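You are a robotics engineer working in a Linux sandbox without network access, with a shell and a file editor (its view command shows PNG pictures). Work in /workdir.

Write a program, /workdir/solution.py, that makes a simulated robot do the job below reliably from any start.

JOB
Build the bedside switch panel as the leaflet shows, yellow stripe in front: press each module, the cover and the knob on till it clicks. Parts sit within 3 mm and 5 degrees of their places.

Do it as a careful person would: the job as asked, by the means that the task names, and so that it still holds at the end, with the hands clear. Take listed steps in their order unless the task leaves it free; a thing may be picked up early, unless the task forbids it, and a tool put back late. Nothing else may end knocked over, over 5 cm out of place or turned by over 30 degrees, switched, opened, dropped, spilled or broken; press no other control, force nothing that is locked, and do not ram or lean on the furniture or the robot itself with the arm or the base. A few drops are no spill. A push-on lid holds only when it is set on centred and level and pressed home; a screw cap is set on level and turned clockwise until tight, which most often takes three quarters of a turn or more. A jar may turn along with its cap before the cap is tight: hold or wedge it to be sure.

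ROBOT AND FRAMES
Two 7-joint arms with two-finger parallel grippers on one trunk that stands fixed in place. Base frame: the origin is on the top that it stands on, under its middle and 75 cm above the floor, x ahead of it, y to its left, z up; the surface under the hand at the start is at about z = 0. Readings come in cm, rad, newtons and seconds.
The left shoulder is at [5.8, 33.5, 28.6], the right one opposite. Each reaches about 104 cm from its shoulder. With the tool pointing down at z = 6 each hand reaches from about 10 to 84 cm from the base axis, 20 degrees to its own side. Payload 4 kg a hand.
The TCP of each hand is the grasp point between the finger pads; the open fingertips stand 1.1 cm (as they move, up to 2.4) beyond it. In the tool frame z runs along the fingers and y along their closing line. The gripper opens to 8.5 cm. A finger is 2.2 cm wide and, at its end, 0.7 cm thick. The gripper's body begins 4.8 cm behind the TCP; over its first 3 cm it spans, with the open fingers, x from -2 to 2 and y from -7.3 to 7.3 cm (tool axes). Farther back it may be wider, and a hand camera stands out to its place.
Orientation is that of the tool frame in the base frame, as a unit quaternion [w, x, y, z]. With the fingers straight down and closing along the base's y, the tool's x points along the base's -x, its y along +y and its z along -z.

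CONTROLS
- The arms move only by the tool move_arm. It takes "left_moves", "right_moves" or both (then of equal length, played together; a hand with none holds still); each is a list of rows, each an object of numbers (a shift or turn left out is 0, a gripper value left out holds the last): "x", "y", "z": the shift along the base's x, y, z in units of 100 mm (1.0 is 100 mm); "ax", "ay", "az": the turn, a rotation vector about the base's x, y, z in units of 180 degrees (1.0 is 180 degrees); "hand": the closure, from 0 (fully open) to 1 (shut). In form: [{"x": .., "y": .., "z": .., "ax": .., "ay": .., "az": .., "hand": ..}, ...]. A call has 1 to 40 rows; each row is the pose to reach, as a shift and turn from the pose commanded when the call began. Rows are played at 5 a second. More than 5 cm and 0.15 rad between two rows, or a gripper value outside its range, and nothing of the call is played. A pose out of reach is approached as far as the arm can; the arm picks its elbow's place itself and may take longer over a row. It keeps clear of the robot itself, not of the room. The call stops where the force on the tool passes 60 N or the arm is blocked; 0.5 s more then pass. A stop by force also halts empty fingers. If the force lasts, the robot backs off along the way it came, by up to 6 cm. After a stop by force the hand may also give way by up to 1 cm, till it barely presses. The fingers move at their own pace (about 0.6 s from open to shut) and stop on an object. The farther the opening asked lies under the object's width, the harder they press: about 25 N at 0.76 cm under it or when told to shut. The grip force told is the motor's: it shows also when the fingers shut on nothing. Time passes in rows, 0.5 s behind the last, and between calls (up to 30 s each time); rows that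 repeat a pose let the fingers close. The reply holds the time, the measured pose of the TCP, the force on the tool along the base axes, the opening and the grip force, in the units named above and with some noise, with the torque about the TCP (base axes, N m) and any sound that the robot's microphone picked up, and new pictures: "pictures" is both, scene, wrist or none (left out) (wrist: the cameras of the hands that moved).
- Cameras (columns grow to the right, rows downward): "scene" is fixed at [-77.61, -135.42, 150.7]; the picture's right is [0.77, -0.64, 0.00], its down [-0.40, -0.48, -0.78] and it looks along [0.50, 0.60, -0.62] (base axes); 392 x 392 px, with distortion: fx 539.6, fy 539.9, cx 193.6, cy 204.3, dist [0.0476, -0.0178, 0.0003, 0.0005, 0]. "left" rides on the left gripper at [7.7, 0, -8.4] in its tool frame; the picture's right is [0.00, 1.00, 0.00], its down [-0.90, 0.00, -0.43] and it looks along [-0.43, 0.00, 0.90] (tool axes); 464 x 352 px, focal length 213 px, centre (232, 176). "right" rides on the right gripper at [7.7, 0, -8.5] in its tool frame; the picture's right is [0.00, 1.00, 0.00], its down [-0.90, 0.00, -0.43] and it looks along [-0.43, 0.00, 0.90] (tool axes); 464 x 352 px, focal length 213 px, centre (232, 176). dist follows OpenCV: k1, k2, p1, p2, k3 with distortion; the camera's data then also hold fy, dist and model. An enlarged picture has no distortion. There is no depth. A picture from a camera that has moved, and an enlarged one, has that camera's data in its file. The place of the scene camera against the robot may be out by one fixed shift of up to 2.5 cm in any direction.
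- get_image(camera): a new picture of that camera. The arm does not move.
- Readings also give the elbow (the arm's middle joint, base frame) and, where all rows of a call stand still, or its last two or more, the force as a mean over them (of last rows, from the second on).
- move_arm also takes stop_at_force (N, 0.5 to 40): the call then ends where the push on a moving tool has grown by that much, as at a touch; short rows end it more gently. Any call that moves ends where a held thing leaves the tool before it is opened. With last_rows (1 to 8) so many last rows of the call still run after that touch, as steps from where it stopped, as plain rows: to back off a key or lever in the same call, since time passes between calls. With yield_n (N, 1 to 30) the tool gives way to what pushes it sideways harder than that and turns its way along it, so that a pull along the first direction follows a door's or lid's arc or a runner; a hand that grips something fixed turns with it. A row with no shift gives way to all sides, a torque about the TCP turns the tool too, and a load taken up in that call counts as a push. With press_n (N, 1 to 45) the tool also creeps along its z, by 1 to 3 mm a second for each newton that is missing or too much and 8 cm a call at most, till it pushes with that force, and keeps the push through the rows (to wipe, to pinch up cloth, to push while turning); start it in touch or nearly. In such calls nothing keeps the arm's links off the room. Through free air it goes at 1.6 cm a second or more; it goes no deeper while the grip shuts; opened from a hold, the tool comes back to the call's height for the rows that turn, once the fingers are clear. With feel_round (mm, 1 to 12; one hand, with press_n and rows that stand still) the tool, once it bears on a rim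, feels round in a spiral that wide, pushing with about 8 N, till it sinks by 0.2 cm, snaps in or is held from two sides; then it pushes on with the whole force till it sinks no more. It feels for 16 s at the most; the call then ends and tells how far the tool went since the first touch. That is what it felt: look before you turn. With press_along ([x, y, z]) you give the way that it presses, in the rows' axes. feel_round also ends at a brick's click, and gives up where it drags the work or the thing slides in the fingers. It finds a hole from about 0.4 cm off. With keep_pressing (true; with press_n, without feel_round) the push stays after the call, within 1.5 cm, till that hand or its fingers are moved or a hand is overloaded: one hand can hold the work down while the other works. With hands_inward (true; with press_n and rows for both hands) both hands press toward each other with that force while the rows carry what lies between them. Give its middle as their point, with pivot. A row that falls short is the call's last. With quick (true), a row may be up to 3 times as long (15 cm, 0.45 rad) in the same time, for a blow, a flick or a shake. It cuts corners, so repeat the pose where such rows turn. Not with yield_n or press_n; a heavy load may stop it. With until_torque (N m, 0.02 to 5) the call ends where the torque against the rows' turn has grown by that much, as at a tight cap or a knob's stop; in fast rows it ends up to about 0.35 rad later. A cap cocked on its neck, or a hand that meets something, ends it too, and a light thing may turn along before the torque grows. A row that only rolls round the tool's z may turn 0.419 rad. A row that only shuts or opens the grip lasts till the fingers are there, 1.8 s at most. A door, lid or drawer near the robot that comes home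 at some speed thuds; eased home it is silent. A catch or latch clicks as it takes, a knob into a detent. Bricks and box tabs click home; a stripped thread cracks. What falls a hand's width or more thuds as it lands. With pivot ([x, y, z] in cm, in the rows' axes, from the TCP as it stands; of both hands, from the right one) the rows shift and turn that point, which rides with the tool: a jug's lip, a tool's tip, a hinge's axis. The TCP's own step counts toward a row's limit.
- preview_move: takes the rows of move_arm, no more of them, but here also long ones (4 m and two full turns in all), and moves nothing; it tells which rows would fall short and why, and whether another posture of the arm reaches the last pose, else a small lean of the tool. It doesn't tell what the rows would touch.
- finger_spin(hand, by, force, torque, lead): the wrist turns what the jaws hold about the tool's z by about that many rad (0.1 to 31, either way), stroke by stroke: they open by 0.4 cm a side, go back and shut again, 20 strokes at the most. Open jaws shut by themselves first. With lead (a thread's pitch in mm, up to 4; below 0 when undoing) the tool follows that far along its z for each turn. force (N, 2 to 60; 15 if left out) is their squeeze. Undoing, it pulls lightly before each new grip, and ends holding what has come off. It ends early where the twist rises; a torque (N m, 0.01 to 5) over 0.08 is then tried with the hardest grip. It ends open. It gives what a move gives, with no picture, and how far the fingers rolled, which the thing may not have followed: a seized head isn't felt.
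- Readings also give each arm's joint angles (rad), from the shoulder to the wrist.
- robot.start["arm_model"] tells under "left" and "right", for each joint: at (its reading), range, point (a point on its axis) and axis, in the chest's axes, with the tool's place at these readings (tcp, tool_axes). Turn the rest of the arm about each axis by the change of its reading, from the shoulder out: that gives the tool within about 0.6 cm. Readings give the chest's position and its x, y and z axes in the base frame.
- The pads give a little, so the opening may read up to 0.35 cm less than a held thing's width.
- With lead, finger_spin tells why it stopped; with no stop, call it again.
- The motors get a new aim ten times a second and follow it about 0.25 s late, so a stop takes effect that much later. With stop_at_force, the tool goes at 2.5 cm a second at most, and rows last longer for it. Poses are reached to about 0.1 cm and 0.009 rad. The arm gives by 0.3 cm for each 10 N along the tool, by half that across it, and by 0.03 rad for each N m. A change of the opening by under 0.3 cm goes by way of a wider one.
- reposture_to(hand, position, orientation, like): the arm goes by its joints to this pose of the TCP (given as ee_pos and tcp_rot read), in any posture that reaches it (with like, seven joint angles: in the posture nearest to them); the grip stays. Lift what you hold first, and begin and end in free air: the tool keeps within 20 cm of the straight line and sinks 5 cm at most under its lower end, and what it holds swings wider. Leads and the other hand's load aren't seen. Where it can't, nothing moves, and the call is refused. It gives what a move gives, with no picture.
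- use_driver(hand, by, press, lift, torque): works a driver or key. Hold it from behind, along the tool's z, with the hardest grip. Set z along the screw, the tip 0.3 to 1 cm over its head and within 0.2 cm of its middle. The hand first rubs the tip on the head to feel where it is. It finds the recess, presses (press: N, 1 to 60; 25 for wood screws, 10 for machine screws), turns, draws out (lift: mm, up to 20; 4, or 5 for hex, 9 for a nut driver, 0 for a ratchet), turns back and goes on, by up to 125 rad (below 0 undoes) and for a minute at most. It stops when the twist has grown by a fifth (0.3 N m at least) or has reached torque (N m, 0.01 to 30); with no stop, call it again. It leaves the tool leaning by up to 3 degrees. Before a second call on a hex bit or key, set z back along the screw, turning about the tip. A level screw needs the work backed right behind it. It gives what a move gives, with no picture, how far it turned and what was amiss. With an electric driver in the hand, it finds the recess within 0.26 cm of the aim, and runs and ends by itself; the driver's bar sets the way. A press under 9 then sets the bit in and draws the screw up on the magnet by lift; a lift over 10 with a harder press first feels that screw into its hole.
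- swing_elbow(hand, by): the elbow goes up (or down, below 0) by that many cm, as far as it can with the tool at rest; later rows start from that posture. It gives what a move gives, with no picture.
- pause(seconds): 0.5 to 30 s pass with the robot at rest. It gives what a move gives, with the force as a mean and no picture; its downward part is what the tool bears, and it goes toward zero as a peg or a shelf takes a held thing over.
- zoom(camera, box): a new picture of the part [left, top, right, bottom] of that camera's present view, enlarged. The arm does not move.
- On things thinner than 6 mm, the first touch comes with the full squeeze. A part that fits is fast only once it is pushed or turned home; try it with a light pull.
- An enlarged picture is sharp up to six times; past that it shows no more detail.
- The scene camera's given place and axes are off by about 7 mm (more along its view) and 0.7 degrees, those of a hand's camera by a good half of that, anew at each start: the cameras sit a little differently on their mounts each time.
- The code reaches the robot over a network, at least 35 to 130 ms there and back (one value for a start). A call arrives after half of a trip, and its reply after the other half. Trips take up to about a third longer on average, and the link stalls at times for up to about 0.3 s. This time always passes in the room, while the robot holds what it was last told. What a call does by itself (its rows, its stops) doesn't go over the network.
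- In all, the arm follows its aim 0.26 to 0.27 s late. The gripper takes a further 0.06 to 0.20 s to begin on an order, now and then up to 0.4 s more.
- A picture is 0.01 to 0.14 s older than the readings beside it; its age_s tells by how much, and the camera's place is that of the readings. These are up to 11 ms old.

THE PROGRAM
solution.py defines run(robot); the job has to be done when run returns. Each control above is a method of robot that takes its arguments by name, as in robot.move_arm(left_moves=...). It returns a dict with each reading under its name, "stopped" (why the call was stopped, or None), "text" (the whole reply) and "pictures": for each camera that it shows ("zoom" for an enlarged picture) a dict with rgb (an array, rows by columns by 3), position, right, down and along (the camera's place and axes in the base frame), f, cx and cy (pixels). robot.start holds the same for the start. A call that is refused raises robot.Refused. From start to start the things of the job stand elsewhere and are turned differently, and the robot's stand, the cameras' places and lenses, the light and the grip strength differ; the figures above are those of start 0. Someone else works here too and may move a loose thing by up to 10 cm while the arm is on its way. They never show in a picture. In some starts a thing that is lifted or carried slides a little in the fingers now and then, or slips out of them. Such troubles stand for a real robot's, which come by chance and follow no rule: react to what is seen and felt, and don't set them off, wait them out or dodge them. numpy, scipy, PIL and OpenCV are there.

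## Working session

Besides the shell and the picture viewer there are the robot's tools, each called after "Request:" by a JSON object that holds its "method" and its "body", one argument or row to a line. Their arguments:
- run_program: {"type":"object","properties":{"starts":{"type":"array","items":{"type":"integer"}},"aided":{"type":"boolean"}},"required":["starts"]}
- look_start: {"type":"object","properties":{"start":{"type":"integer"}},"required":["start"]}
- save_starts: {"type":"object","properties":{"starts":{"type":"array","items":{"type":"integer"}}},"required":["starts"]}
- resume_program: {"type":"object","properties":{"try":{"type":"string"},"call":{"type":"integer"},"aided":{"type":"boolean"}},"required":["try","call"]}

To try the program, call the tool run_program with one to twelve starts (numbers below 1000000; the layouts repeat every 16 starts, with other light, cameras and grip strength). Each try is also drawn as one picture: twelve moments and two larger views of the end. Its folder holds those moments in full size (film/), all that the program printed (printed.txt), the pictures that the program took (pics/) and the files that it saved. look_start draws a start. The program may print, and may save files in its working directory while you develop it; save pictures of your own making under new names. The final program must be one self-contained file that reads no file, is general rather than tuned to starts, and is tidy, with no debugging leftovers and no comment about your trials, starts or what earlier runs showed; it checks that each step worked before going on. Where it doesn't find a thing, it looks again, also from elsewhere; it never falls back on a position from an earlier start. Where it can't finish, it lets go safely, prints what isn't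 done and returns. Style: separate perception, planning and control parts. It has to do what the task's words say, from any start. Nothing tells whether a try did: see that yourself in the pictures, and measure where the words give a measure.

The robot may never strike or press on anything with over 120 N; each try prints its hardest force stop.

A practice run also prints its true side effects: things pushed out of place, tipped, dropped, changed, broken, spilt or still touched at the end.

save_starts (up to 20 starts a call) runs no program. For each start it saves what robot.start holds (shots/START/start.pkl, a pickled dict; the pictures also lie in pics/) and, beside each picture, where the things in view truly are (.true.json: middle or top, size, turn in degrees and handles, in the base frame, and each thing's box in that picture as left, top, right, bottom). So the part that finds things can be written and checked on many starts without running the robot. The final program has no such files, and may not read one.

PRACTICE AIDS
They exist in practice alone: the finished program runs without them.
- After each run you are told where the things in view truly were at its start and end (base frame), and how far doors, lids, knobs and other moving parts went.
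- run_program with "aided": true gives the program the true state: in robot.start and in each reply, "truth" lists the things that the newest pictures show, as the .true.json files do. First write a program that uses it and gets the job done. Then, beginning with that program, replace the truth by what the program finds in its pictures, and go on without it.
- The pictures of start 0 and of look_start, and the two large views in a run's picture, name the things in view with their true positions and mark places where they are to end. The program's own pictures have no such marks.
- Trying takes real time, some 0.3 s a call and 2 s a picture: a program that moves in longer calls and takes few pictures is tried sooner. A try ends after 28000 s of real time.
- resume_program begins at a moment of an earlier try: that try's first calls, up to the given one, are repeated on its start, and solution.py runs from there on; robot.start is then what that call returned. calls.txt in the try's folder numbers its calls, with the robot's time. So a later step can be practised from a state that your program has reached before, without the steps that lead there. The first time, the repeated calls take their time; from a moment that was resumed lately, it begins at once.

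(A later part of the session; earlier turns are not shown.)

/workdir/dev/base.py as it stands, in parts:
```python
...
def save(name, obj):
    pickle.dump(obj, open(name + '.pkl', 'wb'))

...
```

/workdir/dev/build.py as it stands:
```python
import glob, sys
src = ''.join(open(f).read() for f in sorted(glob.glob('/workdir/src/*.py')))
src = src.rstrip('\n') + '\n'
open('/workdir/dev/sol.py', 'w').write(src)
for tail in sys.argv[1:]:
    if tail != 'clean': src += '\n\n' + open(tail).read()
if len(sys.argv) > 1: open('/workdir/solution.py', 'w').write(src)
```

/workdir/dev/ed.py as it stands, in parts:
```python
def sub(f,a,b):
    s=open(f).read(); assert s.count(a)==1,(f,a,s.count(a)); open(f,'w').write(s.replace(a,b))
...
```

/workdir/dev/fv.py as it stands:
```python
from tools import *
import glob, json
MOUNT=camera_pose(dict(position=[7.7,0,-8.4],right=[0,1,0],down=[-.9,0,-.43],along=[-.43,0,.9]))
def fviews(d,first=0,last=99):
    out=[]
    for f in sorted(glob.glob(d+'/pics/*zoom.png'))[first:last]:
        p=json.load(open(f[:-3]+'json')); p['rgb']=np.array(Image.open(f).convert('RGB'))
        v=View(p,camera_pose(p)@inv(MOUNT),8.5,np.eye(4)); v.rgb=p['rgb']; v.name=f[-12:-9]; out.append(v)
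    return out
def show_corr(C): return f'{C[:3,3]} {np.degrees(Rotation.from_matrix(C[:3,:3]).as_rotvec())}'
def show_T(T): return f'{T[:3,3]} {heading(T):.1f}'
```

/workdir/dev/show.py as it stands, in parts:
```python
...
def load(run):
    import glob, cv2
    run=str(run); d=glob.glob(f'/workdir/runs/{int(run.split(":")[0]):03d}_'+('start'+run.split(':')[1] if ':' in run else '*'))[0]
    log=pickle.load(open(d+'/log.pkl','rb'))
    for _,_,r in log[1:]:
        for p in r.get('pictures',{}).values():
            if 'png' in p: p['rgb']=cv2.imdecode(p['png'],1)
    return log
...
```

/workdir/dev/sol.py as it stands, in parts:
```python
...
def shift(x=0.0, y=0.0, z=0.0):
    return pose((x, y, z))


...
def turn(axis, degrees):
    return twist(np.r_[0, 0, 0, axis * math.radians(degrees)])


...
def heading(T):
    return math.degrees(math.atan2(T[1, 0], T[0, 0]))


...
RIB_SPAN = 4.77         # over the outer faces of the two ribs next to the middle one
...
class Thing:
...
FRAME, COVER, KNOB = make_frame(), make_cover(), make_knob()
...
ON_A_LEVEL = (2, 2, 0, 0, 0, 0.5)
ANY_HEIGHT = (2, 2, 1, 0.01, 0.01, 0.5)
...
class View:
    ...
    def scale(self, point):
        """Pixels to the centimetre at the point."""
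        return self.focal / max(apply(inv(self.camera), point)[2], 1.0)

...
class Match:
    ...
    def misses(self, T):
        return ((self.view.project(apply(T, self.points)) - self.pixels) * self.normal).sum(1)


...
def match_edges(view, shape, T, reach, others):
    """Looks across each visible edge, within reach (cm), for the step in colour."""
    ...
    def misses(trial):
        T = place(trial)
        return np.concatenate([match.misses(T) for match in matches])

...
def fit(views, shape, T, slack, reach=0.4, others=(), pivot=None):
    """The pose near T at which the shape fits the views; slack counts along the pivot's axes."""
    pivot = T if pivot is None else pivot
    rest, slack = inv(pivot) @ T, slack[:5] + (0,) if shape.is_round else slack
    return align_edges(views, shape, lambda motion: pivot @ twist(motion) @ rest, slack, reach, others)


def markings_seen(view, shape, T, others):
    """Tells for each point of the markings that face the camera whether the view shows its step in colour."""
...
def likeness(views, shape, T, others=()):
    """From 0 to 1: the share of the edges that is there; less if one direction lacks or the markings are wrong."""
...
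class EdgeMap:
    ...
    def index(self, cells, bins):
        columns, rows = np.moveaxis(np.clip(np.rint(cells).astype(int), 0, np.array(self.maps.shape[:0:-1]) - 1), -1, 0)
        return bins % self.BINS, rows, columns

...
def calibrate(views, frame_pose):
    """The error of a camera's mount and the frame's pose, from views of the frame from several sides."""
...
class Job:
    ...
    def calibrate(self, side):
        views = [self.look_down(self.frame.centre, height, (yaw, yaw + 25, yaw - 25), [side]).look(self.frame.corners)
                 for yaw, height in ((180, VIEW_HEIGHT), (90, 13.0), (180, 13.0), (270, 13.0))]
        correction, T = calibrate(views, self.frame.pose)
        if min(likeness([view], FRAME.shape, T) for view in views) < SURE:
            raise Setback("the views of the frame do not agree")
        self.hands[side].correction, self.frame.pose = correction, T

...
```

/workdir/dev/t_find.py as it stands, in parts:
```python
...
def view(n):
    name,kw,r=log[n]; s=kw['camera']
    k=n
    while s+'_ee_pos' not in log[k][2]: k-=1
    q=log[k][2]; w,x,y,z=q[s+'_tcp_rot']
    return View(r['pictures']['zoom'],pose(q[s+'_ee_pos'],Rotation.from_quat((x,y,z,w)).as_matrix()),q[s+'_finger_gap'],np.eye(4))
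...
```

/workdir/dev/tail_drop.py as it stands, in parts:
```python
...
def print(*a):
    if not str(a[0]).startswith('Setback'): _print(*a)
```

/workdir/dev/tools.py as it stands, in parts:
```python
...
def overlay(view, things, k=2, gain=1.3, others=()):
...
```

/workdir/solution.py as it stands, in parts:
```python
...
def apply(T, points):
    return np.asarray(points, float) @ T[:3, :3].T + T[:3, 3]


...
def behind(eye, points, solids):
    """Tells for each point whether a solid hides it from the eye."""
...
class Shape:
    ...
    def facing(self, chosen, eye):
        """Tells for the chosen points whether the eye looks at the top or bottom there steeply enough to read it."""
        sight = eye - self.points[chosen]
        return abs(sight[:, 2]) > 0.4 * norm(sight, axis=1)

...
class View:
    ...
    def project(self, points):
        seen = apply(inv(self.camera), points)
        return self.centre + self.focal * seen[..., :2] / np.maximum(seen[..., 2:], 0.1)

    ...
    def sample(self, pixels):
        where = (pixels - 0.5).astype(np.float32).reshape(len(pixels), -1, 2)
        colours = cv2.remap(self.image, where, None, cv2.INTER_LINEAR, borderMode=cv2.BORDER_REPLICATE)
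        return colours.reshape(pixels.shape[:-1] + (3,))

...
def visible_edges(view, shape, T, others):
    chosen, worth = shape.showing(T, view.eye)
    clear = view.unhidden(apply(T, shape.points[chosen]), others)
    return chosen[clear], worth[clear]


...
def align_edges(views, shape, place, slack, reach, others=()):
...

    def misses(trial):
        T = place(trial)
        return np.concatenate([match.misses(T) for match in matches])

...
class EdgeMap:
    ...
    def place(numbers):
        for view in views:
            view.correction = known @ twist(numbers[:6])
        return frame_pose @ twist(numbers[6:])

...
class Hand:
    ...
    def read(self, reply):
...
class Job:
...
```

```bash
cd /workdir/dev; export OMP_NUM_THREADS=1; python3 build.py >/dev/null; cat > t_9011.py <<'E'
from fv import *
vs=fviews('/workdir/runs/027_start9011',0,22)
for i,v in enumerate(vs): print(i,v.name,np.round(v.eye,1),round(v.focal))
idx=[0,1,9,10,11,12,13,14,15,16,17,18]
ims=[]
for i in idx:
    im=cv2.resize(vs[i].rgb,(348,264)); cv2.putText(im,f'{i}',(5,20),0,0.7,(255,255,0),2); ims.append(im)
sheet=np.vstack([np.hstack(ims[k:k+4]) for k in range(0,12,4)])
Image.fromarray(sheet).save('/workdir/view/s9011_frame.png')
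E
python3 t_9011.py; sed -n 50,66p ../runs/027_start9011/calls.txt; head -3 ../solution.py
```

```text
0 011 [ 33.9 -12.1  39.5] 213
1 015 [34.2 12.1 39.4] 213
2 018 [32.4  6.4 36.5] 406
3 020 [24.9  1.8 21.5] 302
4 023 [29.3  6.4 21.5] 278
5 025 [24.8 11.  21.5] 301
6 029 [31.2  5.8 36.5] 408
7 032 [25.7  1.9 21.6] 299
8 034 [28.2  6.  21.4] 282
9 037 [23.9 10.  21.5] 305
10 040 [ 34.5 -16.2  36.5] 571
11 046 [34.8 36.5 36.5] 563
12 050 [25.7 -1.6 19.9] 213
13 054 [25.9 -1.6 12.9] 213
14 060 [31.2  5.7 36.5] 213
15 062 [26.  -1.5 19.9] 213
16 066 [25.9 -1.8 12.9] 213
17 069 [30.2 -0.5 20. ] 213
18 073 [21.8 13.2 19.8] 213
19 076 [21.7 13.2 12.9] 213
20 086 [16.4 10.6 21. ] 213
21 088 [22.1 39.8 19.9] 886
50 135.2 s move_arm
51 137.5 s move_arm
52 137.6 s zoom
53 144.6 s move_arm
54 146.9 s move_arm
55 147.0 s zoom
56 148.5 s move_arm
57 150.9 s move_arm
58 151.0 s zoom
59 152.8 s move_arm
60 154.7 s move_arm
61 156.7 s move_arm
62 159.9 s move_arm
63 161.8 s move_arm
64 162.8 s move_arm
65 165.1 s move_arm
66 165.2 s zoom
"""Builds the bedside switch panel as its leaflet shows, with the yellow stripe in front.

Lengths are in cm, forces in N, and poses are 4 x 4 matrices in the robot's base frame.
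```

View /workdir/view/s9011_frame.png

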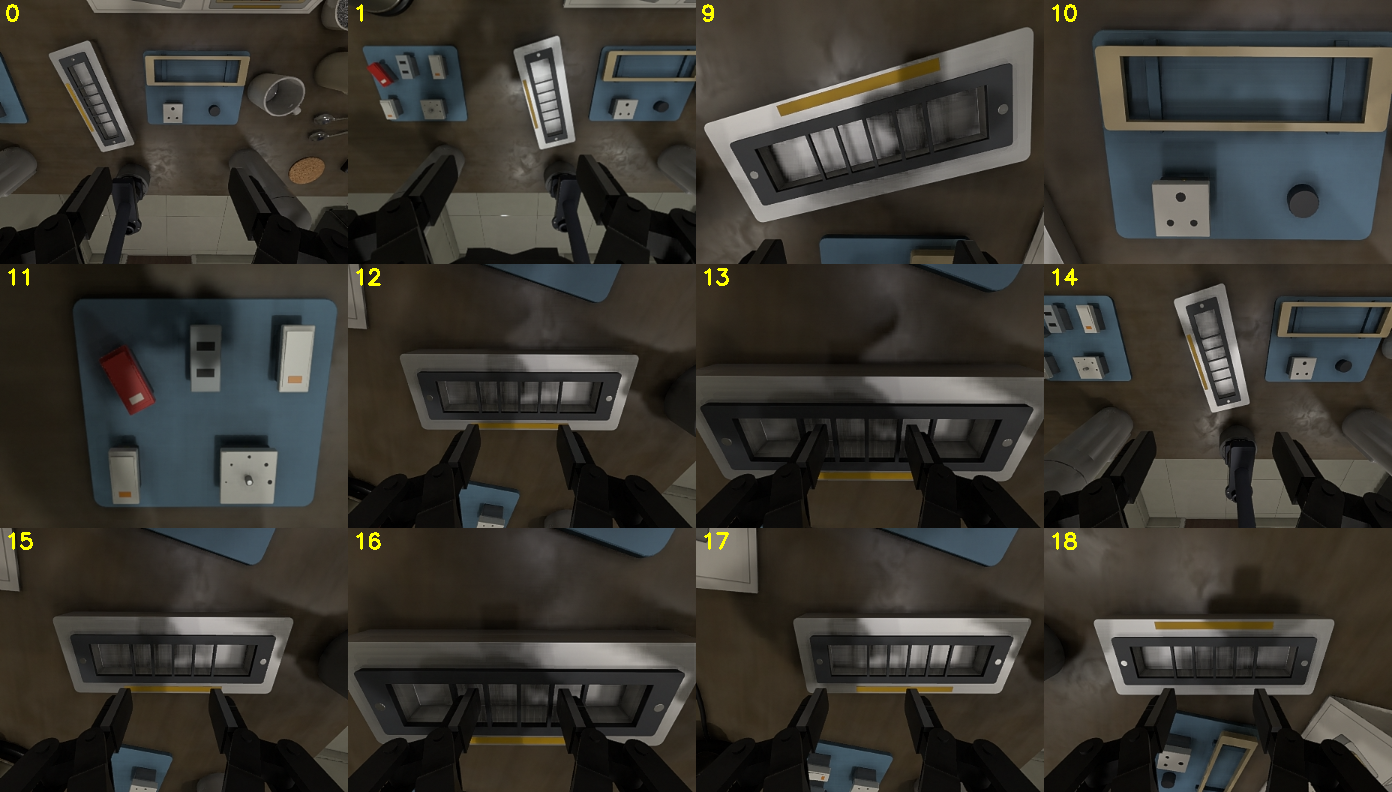

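```bash
cd /workdir/dev; export OMP_NUM_THREADS=1; cat tools.py | head -60; cat > t_9011b.py <<'E'
from fv import *
vs=fviews('/workdir/runs/027_start9011',0,22)
T0=shift(23.7,5.6)@turn(Z,-164)
CL,TL=calibrate(vs[2:6],T0); CR,TR=calibrate(vs[6:10],TL)
print('L',show_corr(CL),show_T(TL),[round(likeness([v],FRAME.shape,TL),2) for v in vs[2:6]])
print('R',show_corr(CR),show_T(TR),[round(likeness([v],FRAME.shape,TR),2) for v in vs[6:10]])
for i in (12,13,15,16,17,18,19):
    v=vs[i]; v.gap=RIB_SPAN+1.1
    for nm,C in (('L',CL),('R',CR)):
        v.correction=C
        out=[]
        for x in (0,-2.25,2.25):
            T=fit([v],FRAME.shape,TR@shift(x),ON_A_LEVEL)
            out.append(f'{np.round(T[:2,3],2)} {heading(T):.1f} {likeness([v],FRAME.shape,T):.2f}')
        T=fit([v],FRAME.shape,TR,ANY_HEIGHT)
        print(i,nm,' | '.join(out),' free',np.round(T[:3,3],2),round(likeness([v],FRAME.shape,T),2))
E
python3 t_9011b.py
```

```text
import sys; sys.path.insert(0,'/workdir/dev')
from sol import *
import time, show
from PIL import Image
np.set_printoptions(precision=2,suppress=True,linewidth=190)
def getview(log,n,corr=None):
    name,kw,r=log[n]; s=kw['camera']
    k=n
    while s+'_ee_pos' not in log[k][2]: k-=1
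    q=log[k][2]; w,x,y,z=q[s+'_tcp_rot']
    v=View(r['pictures']['zoom'],pose(q[s+'_ee_pos'],Rotation.from_quat((x,y,z,w)).as_matrix()),q[s+'_finger_gap'],np.eye(4) if corr is None else corr[s])
    v.rgb=r['pictures']['zoom']['rgb']; v.side=s; v.truth=r.get('truth',[])
    return v
def overlay(view, things, k=2, gain=1.3, others=()):
    im = cv2.resize(np.clip(view.rgb * gain, 0, 255).astype(np.uint8), None, fx=k, fy=k, interpolation=cv2.INTER_CUBIC)
    for t in things:
        shape,T=t.kind.shape,t.pose
        M = match_edges(view, shape, T, 0.08, [o for o in others if o is not t]); idx, m, n, w = M.chosen, M.pixels, M.normal, M.strength
        if not len(idx): continue
        uv = view.project(apply(T, shape.points[idx])); r = abs(((uv - m) * n).sum(1))
        for p, ri, wi in zip(uv, r, w):
            cv2.circle(im, (int((p[0] * k - .5) * 16), int((p[1] * k - .5) * 16)), 20, (0, 255, 0) if ri < max(1,.05*view.scale(T[:3,3])) and wi > 0.1 else (255, 0, 255), -1, cv2.LINE_AA, 4)
    return im
def sheet(ims,cols,path='/workdir/view/a.png'):
    ims=list(ims)
    while len(ims)%cols: ims.append(np.zeros_like(ims[0]))
    Image.fromarray(np.vstack([np.hstack(ims[i:i+cols]) for i in range(0,len(ims),cols)])).save(path)
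KINDS={'fan module':FAN,'light module':LIGHT,'privacy module':PRIVACY,'charger module':CHARGER,'three pin module':SOCKET,'cover plate':COVER,'fan knob':KNOB,'switch frame':FRAME}
HALF={FAN:2.15,LIGHT:1.8,PRIVACY:1.8,CHARGER:1.65,SOCKET:1.65,COVER:.5,KNOB:.8,FRAME:1.75}
def truth(r):
    out=[]
    for t in r if isinstance(r,list) else r.get('truth',[]):
        if t['name'] in KINDS:
            k=KINDS[t['name']]; c=t['centre']; z=c[2]-HALF[k]
            for lv in (0,.8,1.6):
                if abs(z-lv)<.07: z=lv
            th=Thing(k,shift(c[0],c[1],z)@turn(Z,t['yaw'])); th.tilt=t['tilt']; th.c=c; out.append(th)
    return out
def corrections(log):
    corr={}
    zs=[n for n,(name,kw,r) in enumerate(log) if name=='zoom']
    F=[t for t in truth(log[zs[1]][2])+truth(log[zs[0]][2]) if t.kind is FRAME][0].pose
    k=4 if log[zs[5]][1]["camera"]==log[zs[2]][1]["camera"] else 3
    for ns in (zs[2:2+k],zs[2+k:2+2*k]):
        V=[getview(log,n) for n in ns]
        corr[V[0].side],F=calibrate(V,F)
    return corr,F
def crop(v,things,size=400,gain=2.0,r=None,others=()):
    t=things[0]; im=overlay(v,things,4,gain,others) if v.scale(t.centre)<30 else overlay(v,things,2,gain,others); k=im.shape[0]//v.rgb.shape[0]
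    c=(v.project(t.centre)*k).astype(int); r=int(v.scale(t.centre)*(r or norm(t.kind.size)*.6)*k); p=2000
    im=np.pad(im,((p,p),(p,p),(0,0))); return cv2.resize(im[c[1]-r+p:c[1]+r+p,c[0]-r+p:c[0]+r+p],(size,size),interpolation=cv2.INTER_AREA)
L [0.32 0.74 0.74] [ 0.09  0.26 -0.01] [23.8   5.75  0.  ] -164.2 [np.float64(0.99), np.float64(0.95), np.float64(0.96), np.float64(0.97)]
R [ 0.22 -0.41  0.45] [-0.06  0.06 -0.17] [23.78  5.69  0.  ] -164.5 [np.float64(0.97), np.float64(0.96), np.float64(0.97), np.float64(0.98)]
12 L [23.67  5.67] -164.6 0.20 | [25.8   6.26] -164.6 0.12 | [21.43  5.06] -164.7 0.13  free [23.63  5.52  0.19] 0.2
12 R [23.76  5.71] -164.6 0.96 | [25.94  6.31] -164.6 0.52 | [21.6   5.11] -164.6 0.53  free [23.76  5.72 -0.01] 0.96
13 L [23.62  5.97] -164.9 0.20 | [25.79  6.56] -164.8 0.20 | [21.43  5.43] -164.4 0.20  free [23.62  5.8   0.21] 0.2
13 R [23.8   5.68] -164.5 0.54 | [25.99  6.29] -164.6 0.54 | [21.65  5.09] -164.6 0.53  free [23.81  5.68  0.  ] 0.61
15 L [23.69  5.66] -164.6 0.20 | [25.78  6.32] -166.7 0.20 | [21.46  5.05] -164.6 0.14  free [23.65  5.51  0.21] 0.2
15 R [23.78  5.69] -164.6 0.96 | [25.96  6.29] -164.6 0.57 | [21.62  5.1 ] -164.6 0.60  free [23.79  5.7  -0.  ] 0.96
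16 L [23.64  6.05] -164.5 0.20 | [25.79  6.65] -164.7 0.20 | [21.45  5.45] -164.6 0.20  free [23.63  5.81  0.23] 0.2
16 R [23.8   5.71] -164.5 0.62 | [25.99  6.32] -164.6 0.53 | [21.64  5.13] -164.7 0.52  free [23.81  5.69  0.02] 0.59
17 L [23.55  5.96] -164.8 0.20 | [25.7   6.36] -166.3 0.20 | [21.32  5.23] -163.9 0.20  free [23.55  5.8   0.26] 0.2
17 R [23.76  5.69] -164.6 0.95 | [25.94  6.28] -164.6 0.55 | [21.59  5.09] -164.7 0.56  free [23.77  5.67  0.03] 0.94
18 L [23.86  5.61] -164.5 0.20 | [26.14  6.16] -163.5 0.22 | [21.77  4.96] -165.7 0.20  free [23.98  5.58  0.21] 0.23
18 R [23.76  5.72] -164.5 0.95 | [25.93  6.32] -164.5 0.56 | [21.59  5.12] -164.5 0.60  free [23.76  5.72 -0.01] 0.95
19 L [23.89  5.56] -164.5 0.23 | [26.07  6.15] -164.7 0.23 | [21.72  4.96] -164.6 0.23  free [23.97  5.57  0.24] 0.22
19 R [23.78  5.69] -164.5 0.92 | [25.95  6.29] -164.5 0.50 | [21.61  5.08] -164.5 0.52  free [23.78  5.72  0.03] 0.93
```

```bash
cd /workdir/dev; export OMP_NUM_THREADS=1; cat > t_9011c.py <<'E'
from fv import *
vs=fviews('/workdir/runs/027_start9011',0,22)
T0=shift(23.7,5.6)@turn(Z,-164)
CR,TR=calibrate(vs[6:10],T0)
ims=[]
for i in (13,16,19,12):
    v=vs[i]; v.gap=RIB_SPAN+1.1; v.correction=CR
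    T=fit([v],FRAME.shape,TR,ON_A_LEVEL); shape=FRAME.shape
    m=match_edges(v,shape,T,0.08,()); sc=v.scale(T[:3,3])
    hit=(abs(m.misses(T))<max(1,.05*sc))&(m.strength>.1)
    mk=markings_seen(v,shape,T,())
    al=abs(shape.along[m.chosen,:2])>.7
    print(i,'hit',np.average(hit,weights=m.worth).round(2),[np.average(hit,weights=m.worth*g).round(2) for g in al.T],'marks',len(mk),mk.mean().round(2),mk.astype(int))
    ims.append(overlay(v,[Thing(FRAME,T)],2,1.6)[:, :])
sheet([cv2.resize(i,(696,528)) for i in ims],2)
E
python3 t_9011c.py
```

```text
13 hit 0.89 [np.float64(0.87), np.float64(0.95)] marks 32 0.34 [1 1 1 1 1 1 1 1 1 0 0 1 1 0 0 0 0 0 0 0 0 0 0 0 0 0 0 0 0 0 0 0]
16 hit 0.87 [np.float64(0.82), np.float64(0.96)] marks 33 0.42 [1 1 1 1 1 1 1 1 1 0 1 1 1 1 1 0 0 0 0 0 0 0 0 0 0 0 0 0 0 0 0 0 0]
19 hit 0.91 [np.float64(0.94), np.float64(0.83)] marks 58 0.93 [1 1 1 1 1 1 1 1 1 1 1 1 1 1 1 1 1 1 1 1 1 1 1 1 1 1 1 1 1 1 1 1 1 1 1 0 1 0 0 0 1 1 1 1 1 1 1 1 1 1 1 1 1 1 1 1 1 1]
12 hit 0.93 [np.float64(0.92), np.float64(0.93)] marks 42 0.9 [1 1 1 1 1 1 1 1 1 0 0 0 0 1 1 1 1 1 1 1 1 1 1 1 1 1 1 1 1 1 1 1 1 1 1 1 1 1 1 1 1 1]
```

View /workdir/view/a.png

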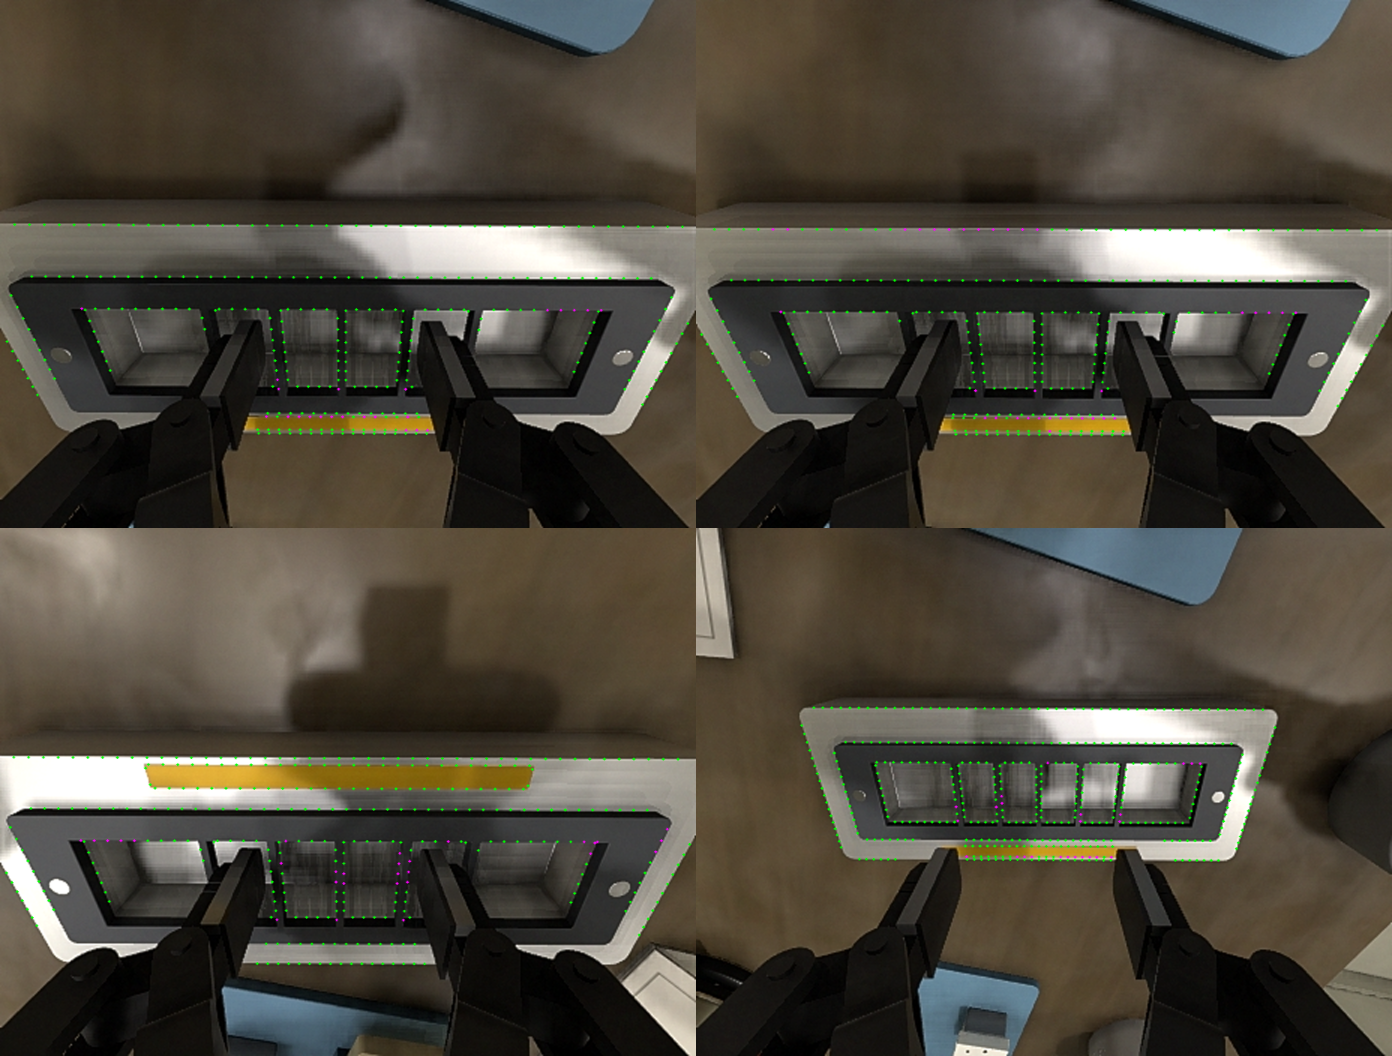

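```bash
cd /workdir/dev; cat ed.py replay.py; echo ----; cat t_reg.py | head -50; ls -d ../runs/*/log.pkl | wc -l;  ls -d ../runs/02*/log.pkl | tr '\n' ' '; cat build.py
```

```text
def sub(f,a,b):
    s=open(f).read(); assert s.count(a)==1,(f,a,s.count(a)); open(f,'w').write(s.replace(a,b))
def between(f,a,b,new):
    s=open(f).read(); i=s.index(a); j=s.index(b,i+1) if b else len(s); open(f,'w').write(s[:i]+new+s[j:])
G,K,P,L,C,J=['/workdir/src/'+n for n in ('10_geometry.py','20_kit.py','30_perception.py','40_planning.py','50_control.py','60_job.py')]
"""replay.py RUN:START n1 n2 ... : runs the try's own program against its log and saves the job's state before these calls"""
import sys, glob, pickle, types, numpy as np, show, os
class Stop(BaseException): pass
def state_of(job):
    P=lambda t:(t.kind.name,t.kind.size,t.pose.copy(),t.score)
    return dict(boards=[P(t) for t in job.boards],loose=[P(t) for t in job.loose],frame=job.frame and P(job.frame),done=len(job.done),border=job.border.copy(),
                corr={s:h.correction.copy() for s,h in job.hands.items()},lost_at=job.lost_at,tools={s:h.tool.copy() for s,h in job.hands.items()})
if __name__=='__main__':
    run=sys.argv[1]; ns=sorted(map(int,sys.argv[2:])); log=show.load(run)
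    d=glob.glob(f'/workdir/runs/{int(run.split(":")[0]):03d}_start'+run.split(':')[1])[0]
    m=types.ModuleType('old'); sys.modules['old']=m; exec(open(d+'/solution.py').read().split('import pickle, traceback')[0],m.__dict__)
    class R:
        Refused=KeyError; start=log[0][2]; n=0
        def __getattr__(s,name):
            def call(**kw):
                R.n+=1
                if R.n in ns: pickle.dump(state_of(job),open(f'/workdir/dev/states/{run}:{R.n}.pkl','wb'))
                if R.n>=ns[-1]: raise Stop
                assert log[R.n][0]==name,(R.n,name,log[R.n][0])
                return log[R.n][2]
            return call
    os.makedirs('/workdir/dev/states',exist_ok=True)
    job=m.Job(R())
    try: job.run()
    except Stop: pass
----
from tools import *
import sol, sys
sol.LIKELY=0.4
for run in sys.argv[1:]:
    log=show.load(run); corr,F=corrections(log)
    zs=[k for k,(name,kw,r) in enumerate(log) if name=='zoom']
    B=find_boards([getview(log,zs[0]),getview(log,zs[1])])
    lv=lambda kind,p: (1.6 if kind is COVER else .8) if any(b.distance([np.r_[p[:2],.4]])[0]<0 for b in B) else 0
    out=[]; t0=time.time()
    for n in zs[:2]:
        out+=['F%.2f'%f.score for f in find_upright(getview(log,n),FRAME)]
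    for n in zs[8:10]:
        v=getview(log,n,corr); T=truth(v.truth)
        al=[t for k in (FAN,LIGHT,PRIVACY,CHARGER,SOCKET,COVER,KNOB) for t in find_upright(v,k,B)]
        kept=clearest(al)
        for t in al:
            ok=[x for x in T if x.kind is t.kind and distance(x.pose,t.pose)<.6 and min(abs(wrap(heading(x.pose)+w-heading(t.pose))) for w in t.kind.twins)<(16 if t.kind is KNOB else 5)]
            if ok or t in kept or t.score>.55: out.append(('' if ok else 'FALSE-' if t in kept else 'x-')+t.kind.name[:3]+'%.2f'%t.score)
    print(run,*out,'%.0fs'%(time.time()-t0))
78
../runs/020_start2000/log.pkl ../runs/020_start2001/log.pkl ../runs/020_start2004/log.pkl ../runs/020_start2007/log.pkl ../runs/020_start2009/log.pkl ../runs/020_start2013/log.pkl ../runs/021_start1012/log.pkl ../runs/021_start3008/log.pkl ../runs/021_start3009/log.pkl ../runs/021_start3010/log.pkl ../runs/021_start3011/log.pkl ../runs/021_start3012/log.pkl ../runs/021_start3013/log.pkl ../runs/021_start3014/log.pkl ../runs/021_start3015/log.pkl ../runs/021_start3016/log.pkl ../runs/021_start3017/log.pkl ../runs/021_start3018/log.pkl ../runs/022_start5003/log.pkl ../runs/022_start5004/log.pkl ../runs/022_start5005/log.pkl ../runs/022_start5006/log.pkl ../runs/022_start5007/log.pkl ../runs/022_start5009/log.pkl ../runs/022_start5011/log.pkl ../runs/022_start5012/log.pkl ../runs/022_start5016/log.pkl ../runs/022_start5017/log.pkl ../runs/023_start5009/log.pkl ../runs/025_start7020/log.pkl ../runs/025_start7021/log.pkl ../runs/025_start7022/log.pkl ../runs/025_start7023/log.pkl ../runs/025_start8001/log.pkl ../runs/025_start8004/log.pkl ../runs/025_start8006/log.pkl ../runs/025_start8007/log.pkl ../runs/025_start8008/log.pkl ../runs/025_start8012/log.pkl ../runs/025_start8014/log.pkl ../runs/025_start8015/log.pkl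 import glob, sys
src = ''.join(open(f).read() for f in sorted(glob.glob('/workdir/src/*.py')))
src = src.rstrip('\n') + '\n'
open('/workdir/dev/sol.py', 'w').write(src)
for tail in sys.argv[1:]:
    if tail != 'clean': src += '\n\n' + open(tail).read()
if len(sys.argv) > 1: open('/workdir/solution.py', 'w').write(src)
```

```bash
cd /workdir/dev; export OMP_NUM_THREADS=1; cp ../solution.py ../solution_027.py; cat > t_marks.py <<'E'
import sys, glob, types, numpy as np, show, io, contextlib
NEW='''
def markings_new(view, shape, T, others):
    eye, margin = apply(inv(T), view.eye), max(0.18, 1.5 / view.scale(T[:3, 3]))
    chosen, _ = visible_edges(view, shape, T, others)
    chosen = chosen[shape.marked[chosen] & shape.facing(chosen, eye)]
    chosen = chosen[~behind(eye, shape.points[chosen] + (margin + 0.1) * shape.out[chosen], shape.solids)]
    if not len(chosen):
        return np.zeros(0, bool)
    inside, outside = (view.sample(view.project(apply(T, shape.points[chosen] + by * shape.out[chosen])))
                       for by in (-shape.depth[chosen], margin))
    step, ink = np.log((inside + 10) / (outside + 10)), shape.ink[chosen]
    agreement = (step * ink).sum(1) / norm(ink, axis=1)
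    return (agreement > 0.84 * norm(step, axis=1)) & (agreement > 0.12 * norm(ink, axis=1))
'''
for run in sys.argv[1:]:
    log=show.load(run)
    d=glob.glob(f'/workdir/runs/{int(run.split(":")[0]):03d}_start'+run.split(':')[1])[0]
    m=types.ModuleType('old'); sys.modules['old']=m; exec(open(d+'/solution.py').read().split('import pickle, traceback')[0]+NEW,m.__dict__)
    old_l,old_m=m.likeness,m.markings_seen; rec=[]
    def both(views,shape,T,others=()):
        a=old_l(views,shape,T,others); m.markings_seen=m.markings_new
        b=old_l(views,shape,T,others); m.markings_seen=old_m
        nm=next((k.name for k in (m.FAN,m.LIGHT,m.PRIVACY,m.CHARGER,m.SOCKET,m.KNOB,m.COVER) if k.shape is shape),'frame')
        rec.append((R.n,nm,a,b,sys._getframe(2).f_code.co_name)); return a
    m.likeness=both
    class R:
        Refused=KeyError; start=log[0][2]; n=0
        def __getattr__(s,name):
            def call(**kw):
                R.n+=1; assert log[R.n][0]==name,(R.n,name,log[R.n][0]); return log[R.n][2]
            return call
    try:
        with contextlib.redirect_stdout(io.StringIO()): m.Job(R()).run()
    except (AssertionError,IndexError) as e: print('diverged',e)
    ch=[r for r in rec if abs(r[2]-r[3])>0.03 and max(r[2:4])>0.5]
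    print(run,len(rec),'changed:',*[f'{n}:{k[:5]} {a:.2f}>{b:.2f}' for n,k,a,b,_ in ch],flush=True)
E
(python3 t_marks.py 25:7020 25:7021 25:7022 25:7023 25:8001 25:8004 > o1.txt 2>&1 &  python3 t_marks.py 25:8006 25:8007 25:8008 25:8012 25:8014 25:8015 > o2.txt 2>&1; wait); cut -c1-700 o1.txt o2.txt
```

```text
25:7020 1093 changed: 59:frame 0.92>0.73
25:7021 786 changed:
25:7022 1147 changed:
25:7023 1613 changed:
25:8001 1255 changed:
25:8004 1083 changed:
25:8006 722 changed:
25:8007 813 changed:
25:8008 750 changed: 125:frame 0.64>0.59 223:frame 0.64>0.57
25:8012 792 changed:
25:8014 1061 changed:
25:8015 837 changed:
```

```bash
cd /workdir/dev; export OMP_NUM_THREADS=1; cat > t_9011d.py <<'E'
from fv import *
vs=fviews('/workdir/runs/027_start9011',0,22)
T0=shift(23.7,5.6)@turn(Z,-164)
CR,TR=calibrate(vs[6:10],T0)
def marks(view,shape,T,fr):
    chosen, _ = visible_edges(view, shape, T, ())
    chosen = chosen[shape.marked[chosen] & shape.facing(chosen, apply(inv(T), view.eye))]
    points, margin = shape.points[chosen], max(0.18, 1.5 / view.scale(T[:3, 3]))
    inside, outside = (view.sample(view.project(apply(T, points + by * shape.out[chosen]))) for by in (-shape.depth[chosen], fr*margin))
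    step, ink = np.log((inside + 10) / (outside + 10)), shape.ink[chosen]
    agreement = (step * ink).sum(1) / norm(ink, axis=1)
    return (agreement > 0.84 * norm(step, axis=1)) & (agreement > 0.12 * norm(ink, axis=1)), step
for i in (13,16,12,15):
    v=vs[i]; v.gap=RIB_SPAN+1.1; v.correction=CR
    T=fit([v],FRAME.shape,TR,ON_A_LEVEL)
    for fr in (1,0.75,0.6,0.5,0.35):
        mk,st=marks(v,FRAME.shape,T,fr); print(i,fr,mk.mean().round(2),''.join(map(str,mk.astype(int))),st[3],st[-5])
E
python3 t_9011d.py
```

```text
13 1 0.34 11111111100110000000000000000000 [ 0.18  0.04 -1.1 ] [ 0.51  0.3  -0.97]
13 0.75 0.97 11111111111111111011111111111111 [ 0.12 -0.01 -1.11] [ 0.3   0.09 -1.15]
13 0.6 1.0 11111111111111111111111111111111 [ 0.09 -0.04 -1.12] [ 0.25  0.06 -1.13]
13 0.5 1.0 11111111111111111111111111111111 [ 0.07 -0.06 -1.12] [ 0.22  0.05 -1.11]
13 0.35 1.0 11111111111111111111111111111111 [ 0.06 -0.06 -1.05] [ 0.18  0.03 -1.07]
16 1 0.42 111111111011111000000000000000000 [ 0.17  0.02 -1.02] [ 0.53  0.32 -0.9 ]
16 0.75 0.94 111111111111111110111111110111111 [ 0.09 -0.06 -1.09] [ 0.31  0.11 -1.08]
16 0.6 1.0 111111111111111111111111111111111 [ 0.05 -0.09 -1.11] [ 0.23  0.04 -1.11]
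16 0.5 1.0 111111111111111111111111111111111 [ 0.04 -0.09 -1.07] [ 0.21  0.04 -1.09]
16 0.35 1.0 111111111111111111111111111111111 [ 0.04 -0.08 -1.01] [ 0.18  0.03 -1.04]
12 1 0.9 111111111000011111111111111111111111111111 [ 0.16  0.02 -0.96] [ 0.05 -0.14 -1.14]
12 0.75 1.0 111111111111111111111111111111111111111111 [ 0.08 -0.05 -1.01] [ 0.06 -0.12 -1.07]
12 0.6 1.0 111111111111111111111111111111111111111111 [ 0.07 -0.06 -0.99] [ 0.06 -0.1  -1.03]
12 0.5 1.0 111111111111111111111111111111111111111111 [ 0.05 -0.07 -0.98] [ 0.06 -0.09 -1.01]
12 0.35 1.0 111111111111111111111111111111111111111111 [ 0.03 -0.08 -0.95] [ 0.08 -0.06 -0.91]
15 1 0.95 1111111001111111111111111111111111111111 [ 0.16  0.03 -0.98] [ 0.06 -0.14 -1.14]
15 0.75 1.0 1111111111111111111111111111111111111111 [ 0.1  -0.02 -0.99] [ 0.05 -0.13 -1.08]
15 0.6 1.0 1111111111111111111111111111111111111111 [ 0.09 -0.04 -0.97] [ 0.05 -0.12 -1.04]
15 0.5 1.0 1111111111111111111111111111111111111111 [ 0.07 -0.04 -0.95] [ 0.05 -0.11 -1.01]
15 0.35 1.0 1111111111111111111111111111111111111111 [ 0.05 -0.06 -0.93] [ 0.05 -0.09 -0.95]
```

```bash
cd /workdir/dev; export OMP_NUM_THREADS=1; python3 - <<'E'
s=open('t_marks.py').read()
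i=s.index("def markings_new"); j=s.index("'''",i)
s=s[:i]+'''def markings_new(view, shape, T, others):
    chosen, _ = visible_edges(view, shape, T, others)
    chosen = chosen[shape.marked[chosen] & shape.facing(chosen, apply(inv(T), view.eye))]
    if not len(chosen):
        return np.zeros(0, bool)
    points, margin = shape.points[chosen], max(0.18, 1.5 / view.scale(T[:3, 3]))
    inside, *outside = (view.sample(view.project(apply(T, points + by * shape.out[chosen])))
                        for by in (-shape.depth[chosen], margin / 2, margin))
    steps, ink = np.log((inside + 10) / (np.array(outside) + 10)), shape.ink[chosen]
    agreement = (steps * ink).sum(2) / norm(ink, axis=1)
    return ((agreement > 0.84 * norm(steps, axis=2)) & (agreement > 0.12 * norm(ink, axis=1))).any(0)
'''+s[j:]
open('t_marks2.py','w').write(s)
E
(python3 t_marks2.py 25:7020 25:7021 25:7022 25:7023 25:8001 25:8004 > o1.txt 2>&1 &  python3 t_marks2.py 25:8006 25:8007 25:8008 25:8012 25:8014 25:8015 > o2.txt 2>&1; wait); cut -c1-900 o1.txt o2.txt
```

```text
25:7020 1093 changed: 9:frame 0.80>0.95 9:frame 0.80>0.95 9:frame 0.60>0.65 9:frame 0.49>0.68 9:frame 0.49>0.67 9:frame 0.41>0.57 9:frame 0.41>0.57 9:frame 0.80>0.95 9:frame 0.80>0.95 9:frame 0.80>0.95 9:frame 0.80>0.95 12:frame 0.73>0.94 12:frame 0.73>0.94 12:frame 0.58>0.61 12:frame 0.58>0.61 12:frame 0.58>0.67 12:frame 0.58>0.67 12:frame 0.49>0.60 12:frame 0.49>0.60 12:frame 0.46>0.58 12:frame 0.46>0.58 12:frame 0.73>0.94 12:frame 0.73>0.94 12:frame 0.73>0.94 12:frame 0.73>0.94 172:frame 0.54>0.57 172:frame 0.54>0.57 220:frame 0.61>0.64
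25:7021 786 changed: 8:frame 0.73>0.93 8:frame 0.73>0.93 8:frame 0.49>0.55 8:frame 0.49>0.55 8:frame 0.49>0.60 8:frame 0.49>0.58 8:frame 0.73>0.93 8:frame 0.73>0.93 8:frame 0.73>0.93 8:frame 0.73>0.93 165:frame 0.50>0.54 175:frame 0.63>0.68
25:7022 1147 changed: 7:frame 0.63>0.67 7:frame 0.63>0.67 7:frame 0.51>0.54 7:frame 0.51>0.54 7:frame 0.63>0.67 7:frame 0.63>0.67 7:frame 0.65>0.68 7:frame 0.63>0.67 60:light 0.95>0.99 60:light 0.95>0.99 192:frame 0.54>0.62 192:frame 0.48>0.55 239:frame 0.49>0.55 247:frame 0.52>0.57 247:frame 0.48>0.56
25:7023 1613 changed: 9:frame 0.73>0.92 9:frame 0.73>0.92 9:frame 0.73>0.92 9:frame 0.73>0.92 9:frame 0.73>0.92 9:frame 0.73>0.92 12:frame 0.73>0.91 12:frame 0.73>0.91 12:frame 0.49>0.60 12:frame 0.49>0.60 12:frame 0.49>0.59 12:frame 0.49>0.58 12:frame 0.44>0.54 12:frame 0.44>0.54 12:frame 0.73>0.91 12:frame 0.73>0.91 12:frame 0.73>0.91 12:frame 0.73>0.91 251:frame 0.57>0.63
25:8001 1255 changed: 8:frame 0.73>0.82 8:frame 0.73>0.82 8:frame 0.49>0.55 8:frame 0.49>0.55 8:frame 0.73>0.82 8:frame 0.73>0.84 8:frame 0.73>0.86 8:frame 0.73>0.82 11:frame 0.75>0.88 11:frame 0.75>0.89 11:frame 0.49>0.57 11:frame 0.49>0.57 11:frame 0.75>0.87 11:frame 0.75>0.88 11:frame 0.75>0.87 11:frame 0.75>0.88 213:frame 0.59>0.64 248:frame 0.44>0.52
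25:8004 1083 changed: 120:priva 0.20>0.53 139:priva 0.53>0.62 193:frame 0.59>0.64
25:8006 722 changed: 11:frame 0.89>0.94 11:frame 0.89>0.94 11:frame 0.58>0.61 11:frame 0.56>0.60 167:frame 0.56>0.64 167:frame 0.59>0.62
25:8007 813 changed: 10:frame 0.73>0.92 10:frame 0.73>0.92 10:frame 0.49>0.57 10:frame 0.49>0.57 10:frame 0.73>0.92 10:frame 0.73>0.92 10:frame 0.73>0.92 10:frame 0.73>0.92 36:priva 0.37>0.54 92:light 0.53>0.62 173:frame 0.58>0.63 173:frame 0.60>0.63 228:frame 0.52>0.61
25:8008 750 changed: 8:frame 0.73>0.85 8:frame 0.73>0.85 8:frame 0.49>0.60 8:frame 0.49>0.60 8:frame 0.49>0.65 8:frame 0.49>0.65 8:frame 0.73>0.85 8:frame 0.73>0.86 8:frame 0.73>0.85 8:frame 0.73>0.86 12:frame 0.73>0.93 12:frame 0.73>0.93 12:frame 0.58>0.69 12:frame 0.58>0.70 12:frame 0.49>0.61 12:frame 0.49>0.61 12:frame 0.49>0.75 12:frame 0.49>0.75 12:frame 0.41>0.61 12:frame 0.41>0.61 12:frame 0.73>0.93 12:frame 0.73>0.93 12:frame 0.73>0.93 12:frame 0.73>0.93 181:frame 0.59>0.63 181:frame 0.64>0.68
25:8012 792 changed: 137:priva 0.37>0.52 137:priva 0.37>0.51 173:frame 0.56>0.62 182:frame 0.64>0.68
25:8014 1061 changed: 8:frame 0.68>0.72 8:frame 0.68>0.72 8:frame 0.54>0.58 8:frame 0.54>0.58 8:frame 0.68>0.72 8:frame 0.68>0.72 8:frame 0.68>0.72 8:frame 0.68>0.72 11:frame 0.73>0.92 11:frame 0.73>0.91 11:frame 0.49>0.54 11:frame 0.49>0.55 11:frame 0.73>0.90 11:frame 0.73>0.91 11:frame 0.73>0.90 11:frame 0.73>0.91 202:frame 0.56>0.63 255:frame 0.49>0.56
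25:8015 837 changed: 8:frame 0.73>0.83 8:frame 0.73>0.83 8:frame 0.49>0.54 8:frame 0.73>0.83 8:frame 0.73>0.83 8:frame 0.73>0.88 8:frame 0.73>0.83
```

```bash
cd /workdir/dev; export OMP_NUM_THREADS=1; cp -r ../src ../src_027; python3 - <<'E'
from ed import *
sub(P,'''    inside, outside = (view.sample(view.project(apply(T, points + by * shape.out[chosen])))
                       for by in (-shape.depth[chosen], margin))
    step, ink = np.log((inside + 10) / (outside + 10)), shape.ink[chosen]
    agreement = (step * ink).sum(1) / norm(ink, axis=1)
    return (agreement > 0.84 * norm(step, axis=1)) & (agreement > 0.12 * norm(ink, axis=1))
''','''    inside, *outside = (view.sample(view.project(apply(T, points + by * shape.out[chosen])))
                        for by in (-shape.depth[chosen], margin / 2, margin))
    steps, ink = np.log((inside + 10) / (np.array(outside) + 10)), shape.ink[chosen]
    agreement = (steps * ink).sum(2) / norm(ink, axis=1)
    return ((agreement > 0.84 * norm(steps, axis=2)) & (agreement > 0.12 * norm(ink, axis=1))).any(0)
''')
sub(P,'''    def misses(trial):
        T = place(trial)
''','''    def misses(guess):
        T = place(guess)
''')
E
python3 build.py clean; python3 t_9011b.py | grep -E "^(1[0-9] R|L|R)"; awk 'length>120' ../solution.py | wc -l; sed -n 1,40p t_find.py
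```

```text
L [0.32 0.74 0.74] [ 0.09  0.26 -0.01] [23.8   5.75  0.  ] -164.2 [np.float64(0.99), np.float64(0.95), np.float64(0.96), np.float64(0.97)]
R [ 0.22 -0.41  0.45] [-0.06  0.06 -0.17] [23.78  5.69  0.  ] -164.5 [np.float64(0.97), np.float64(0.96), np.float64(0.97), np.float64(0.98)]
12 R [23.76  5.71] -164.6 0.96 | [25.94  6.31] -164.6 0.52 | [21.6   5.11] -164.6 0.53  free [23.76  5.72 -0.01] 0.96
13 R [23.8   5.68] -164.5 0.87 | [25.99  6.29] -164.6 0.71 | [21.65  5.09] -164.6 0.66  free [23.81  5.68  0.  ] 0.86
15 R [23.78  5.69] -164.6 0.96 | [25.96  6.29] -164.6 0.57 | [21.62  5.1 ] -164.6 0.60  free [23.79  5.7  -0.  ] 0.96
16 R [23.8   5.71] -164.5 0.85 | [25.99  6.32] -164.6 0.68 | [21.64  5.13] -164.7 0.64  free [23.81  5.69  0.02] 0.86
17 R [23.76  5.69] -164.6 0.95 | [25.94  6.28] -164.6 0.55 | [21.59  5.09] -164.7 0.56  free [23.77  5.67  0.03] 0.94
18 R [23.76  5.72] -164.5 0.95 | [25.93  6.32] -164.5 0.56 | [21.59  5.12] -164.5 0.60  free [23.76  5.72 -0.01] 0.95
19 R [23.78  5.69] -164.5 0.92 | [25.95  6.29] -164.5 0.50 | [21.61  5.08] -164.5 0.52  free [23.78  5.72  0.03] 0.93
0
import sys; sys.path.insert(0,'dev')
from sol import *
import time, show
np.set_printoptions(precision=2,suppress=True,linewidth=170)
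log=show.load(9)
def view(n):
    name,kw,r=log[n]; s=kw['camera']
    k=n
    while s+'_ee_pos' not in log[k][2]: k-=1
    q=log[k][2]; w,x,y,z=q[s+'_tcp_rot']
    return View(r['pictures']['zoom'],pose(q[s+'_ee_pos'],Rotation.from_quat((x,y,z,w)).as_matrix()),q[s+'_finger_gap'],np.eye(4))
B=find_boards([view(9),view(13)])
for b in B: print(b.pose[:3,3],heading(b.pose),b.kind.size)
lv=lambda kind,p: (1.6 if kind is COVER else .8) if abs(p[1])>15 else 0
for n in (9,13):
    t=time.time(); print([(f.pose[:3,3],heading(f.pose),likeness([view(n)],FRAME.shape,f.pose)) for f in find_upright(view(n),FRAME,lv)],time.time()-t)
for n in (32,35):
  for k in (FAN,LIGHT,PRIVACY,CHARGER,SOCKET,COVER,KNOB):
    t=time.time(); print(n,k.name,[(f.pose[:3,3],round(heading(f.pose)),round(likeness([view(n)],k.shape,f.pose),2)) for f in find_upright(view(n),k,lv)],round(time.time()-t,2))
t=time.time(); print([len(list(grasps_of(k))) for k in (FAN,LIGHT,COVER,KNOB)],time.time()-t,[len(list(tumbles(k))) for k in (FAN,COVER,KNOB)])
```

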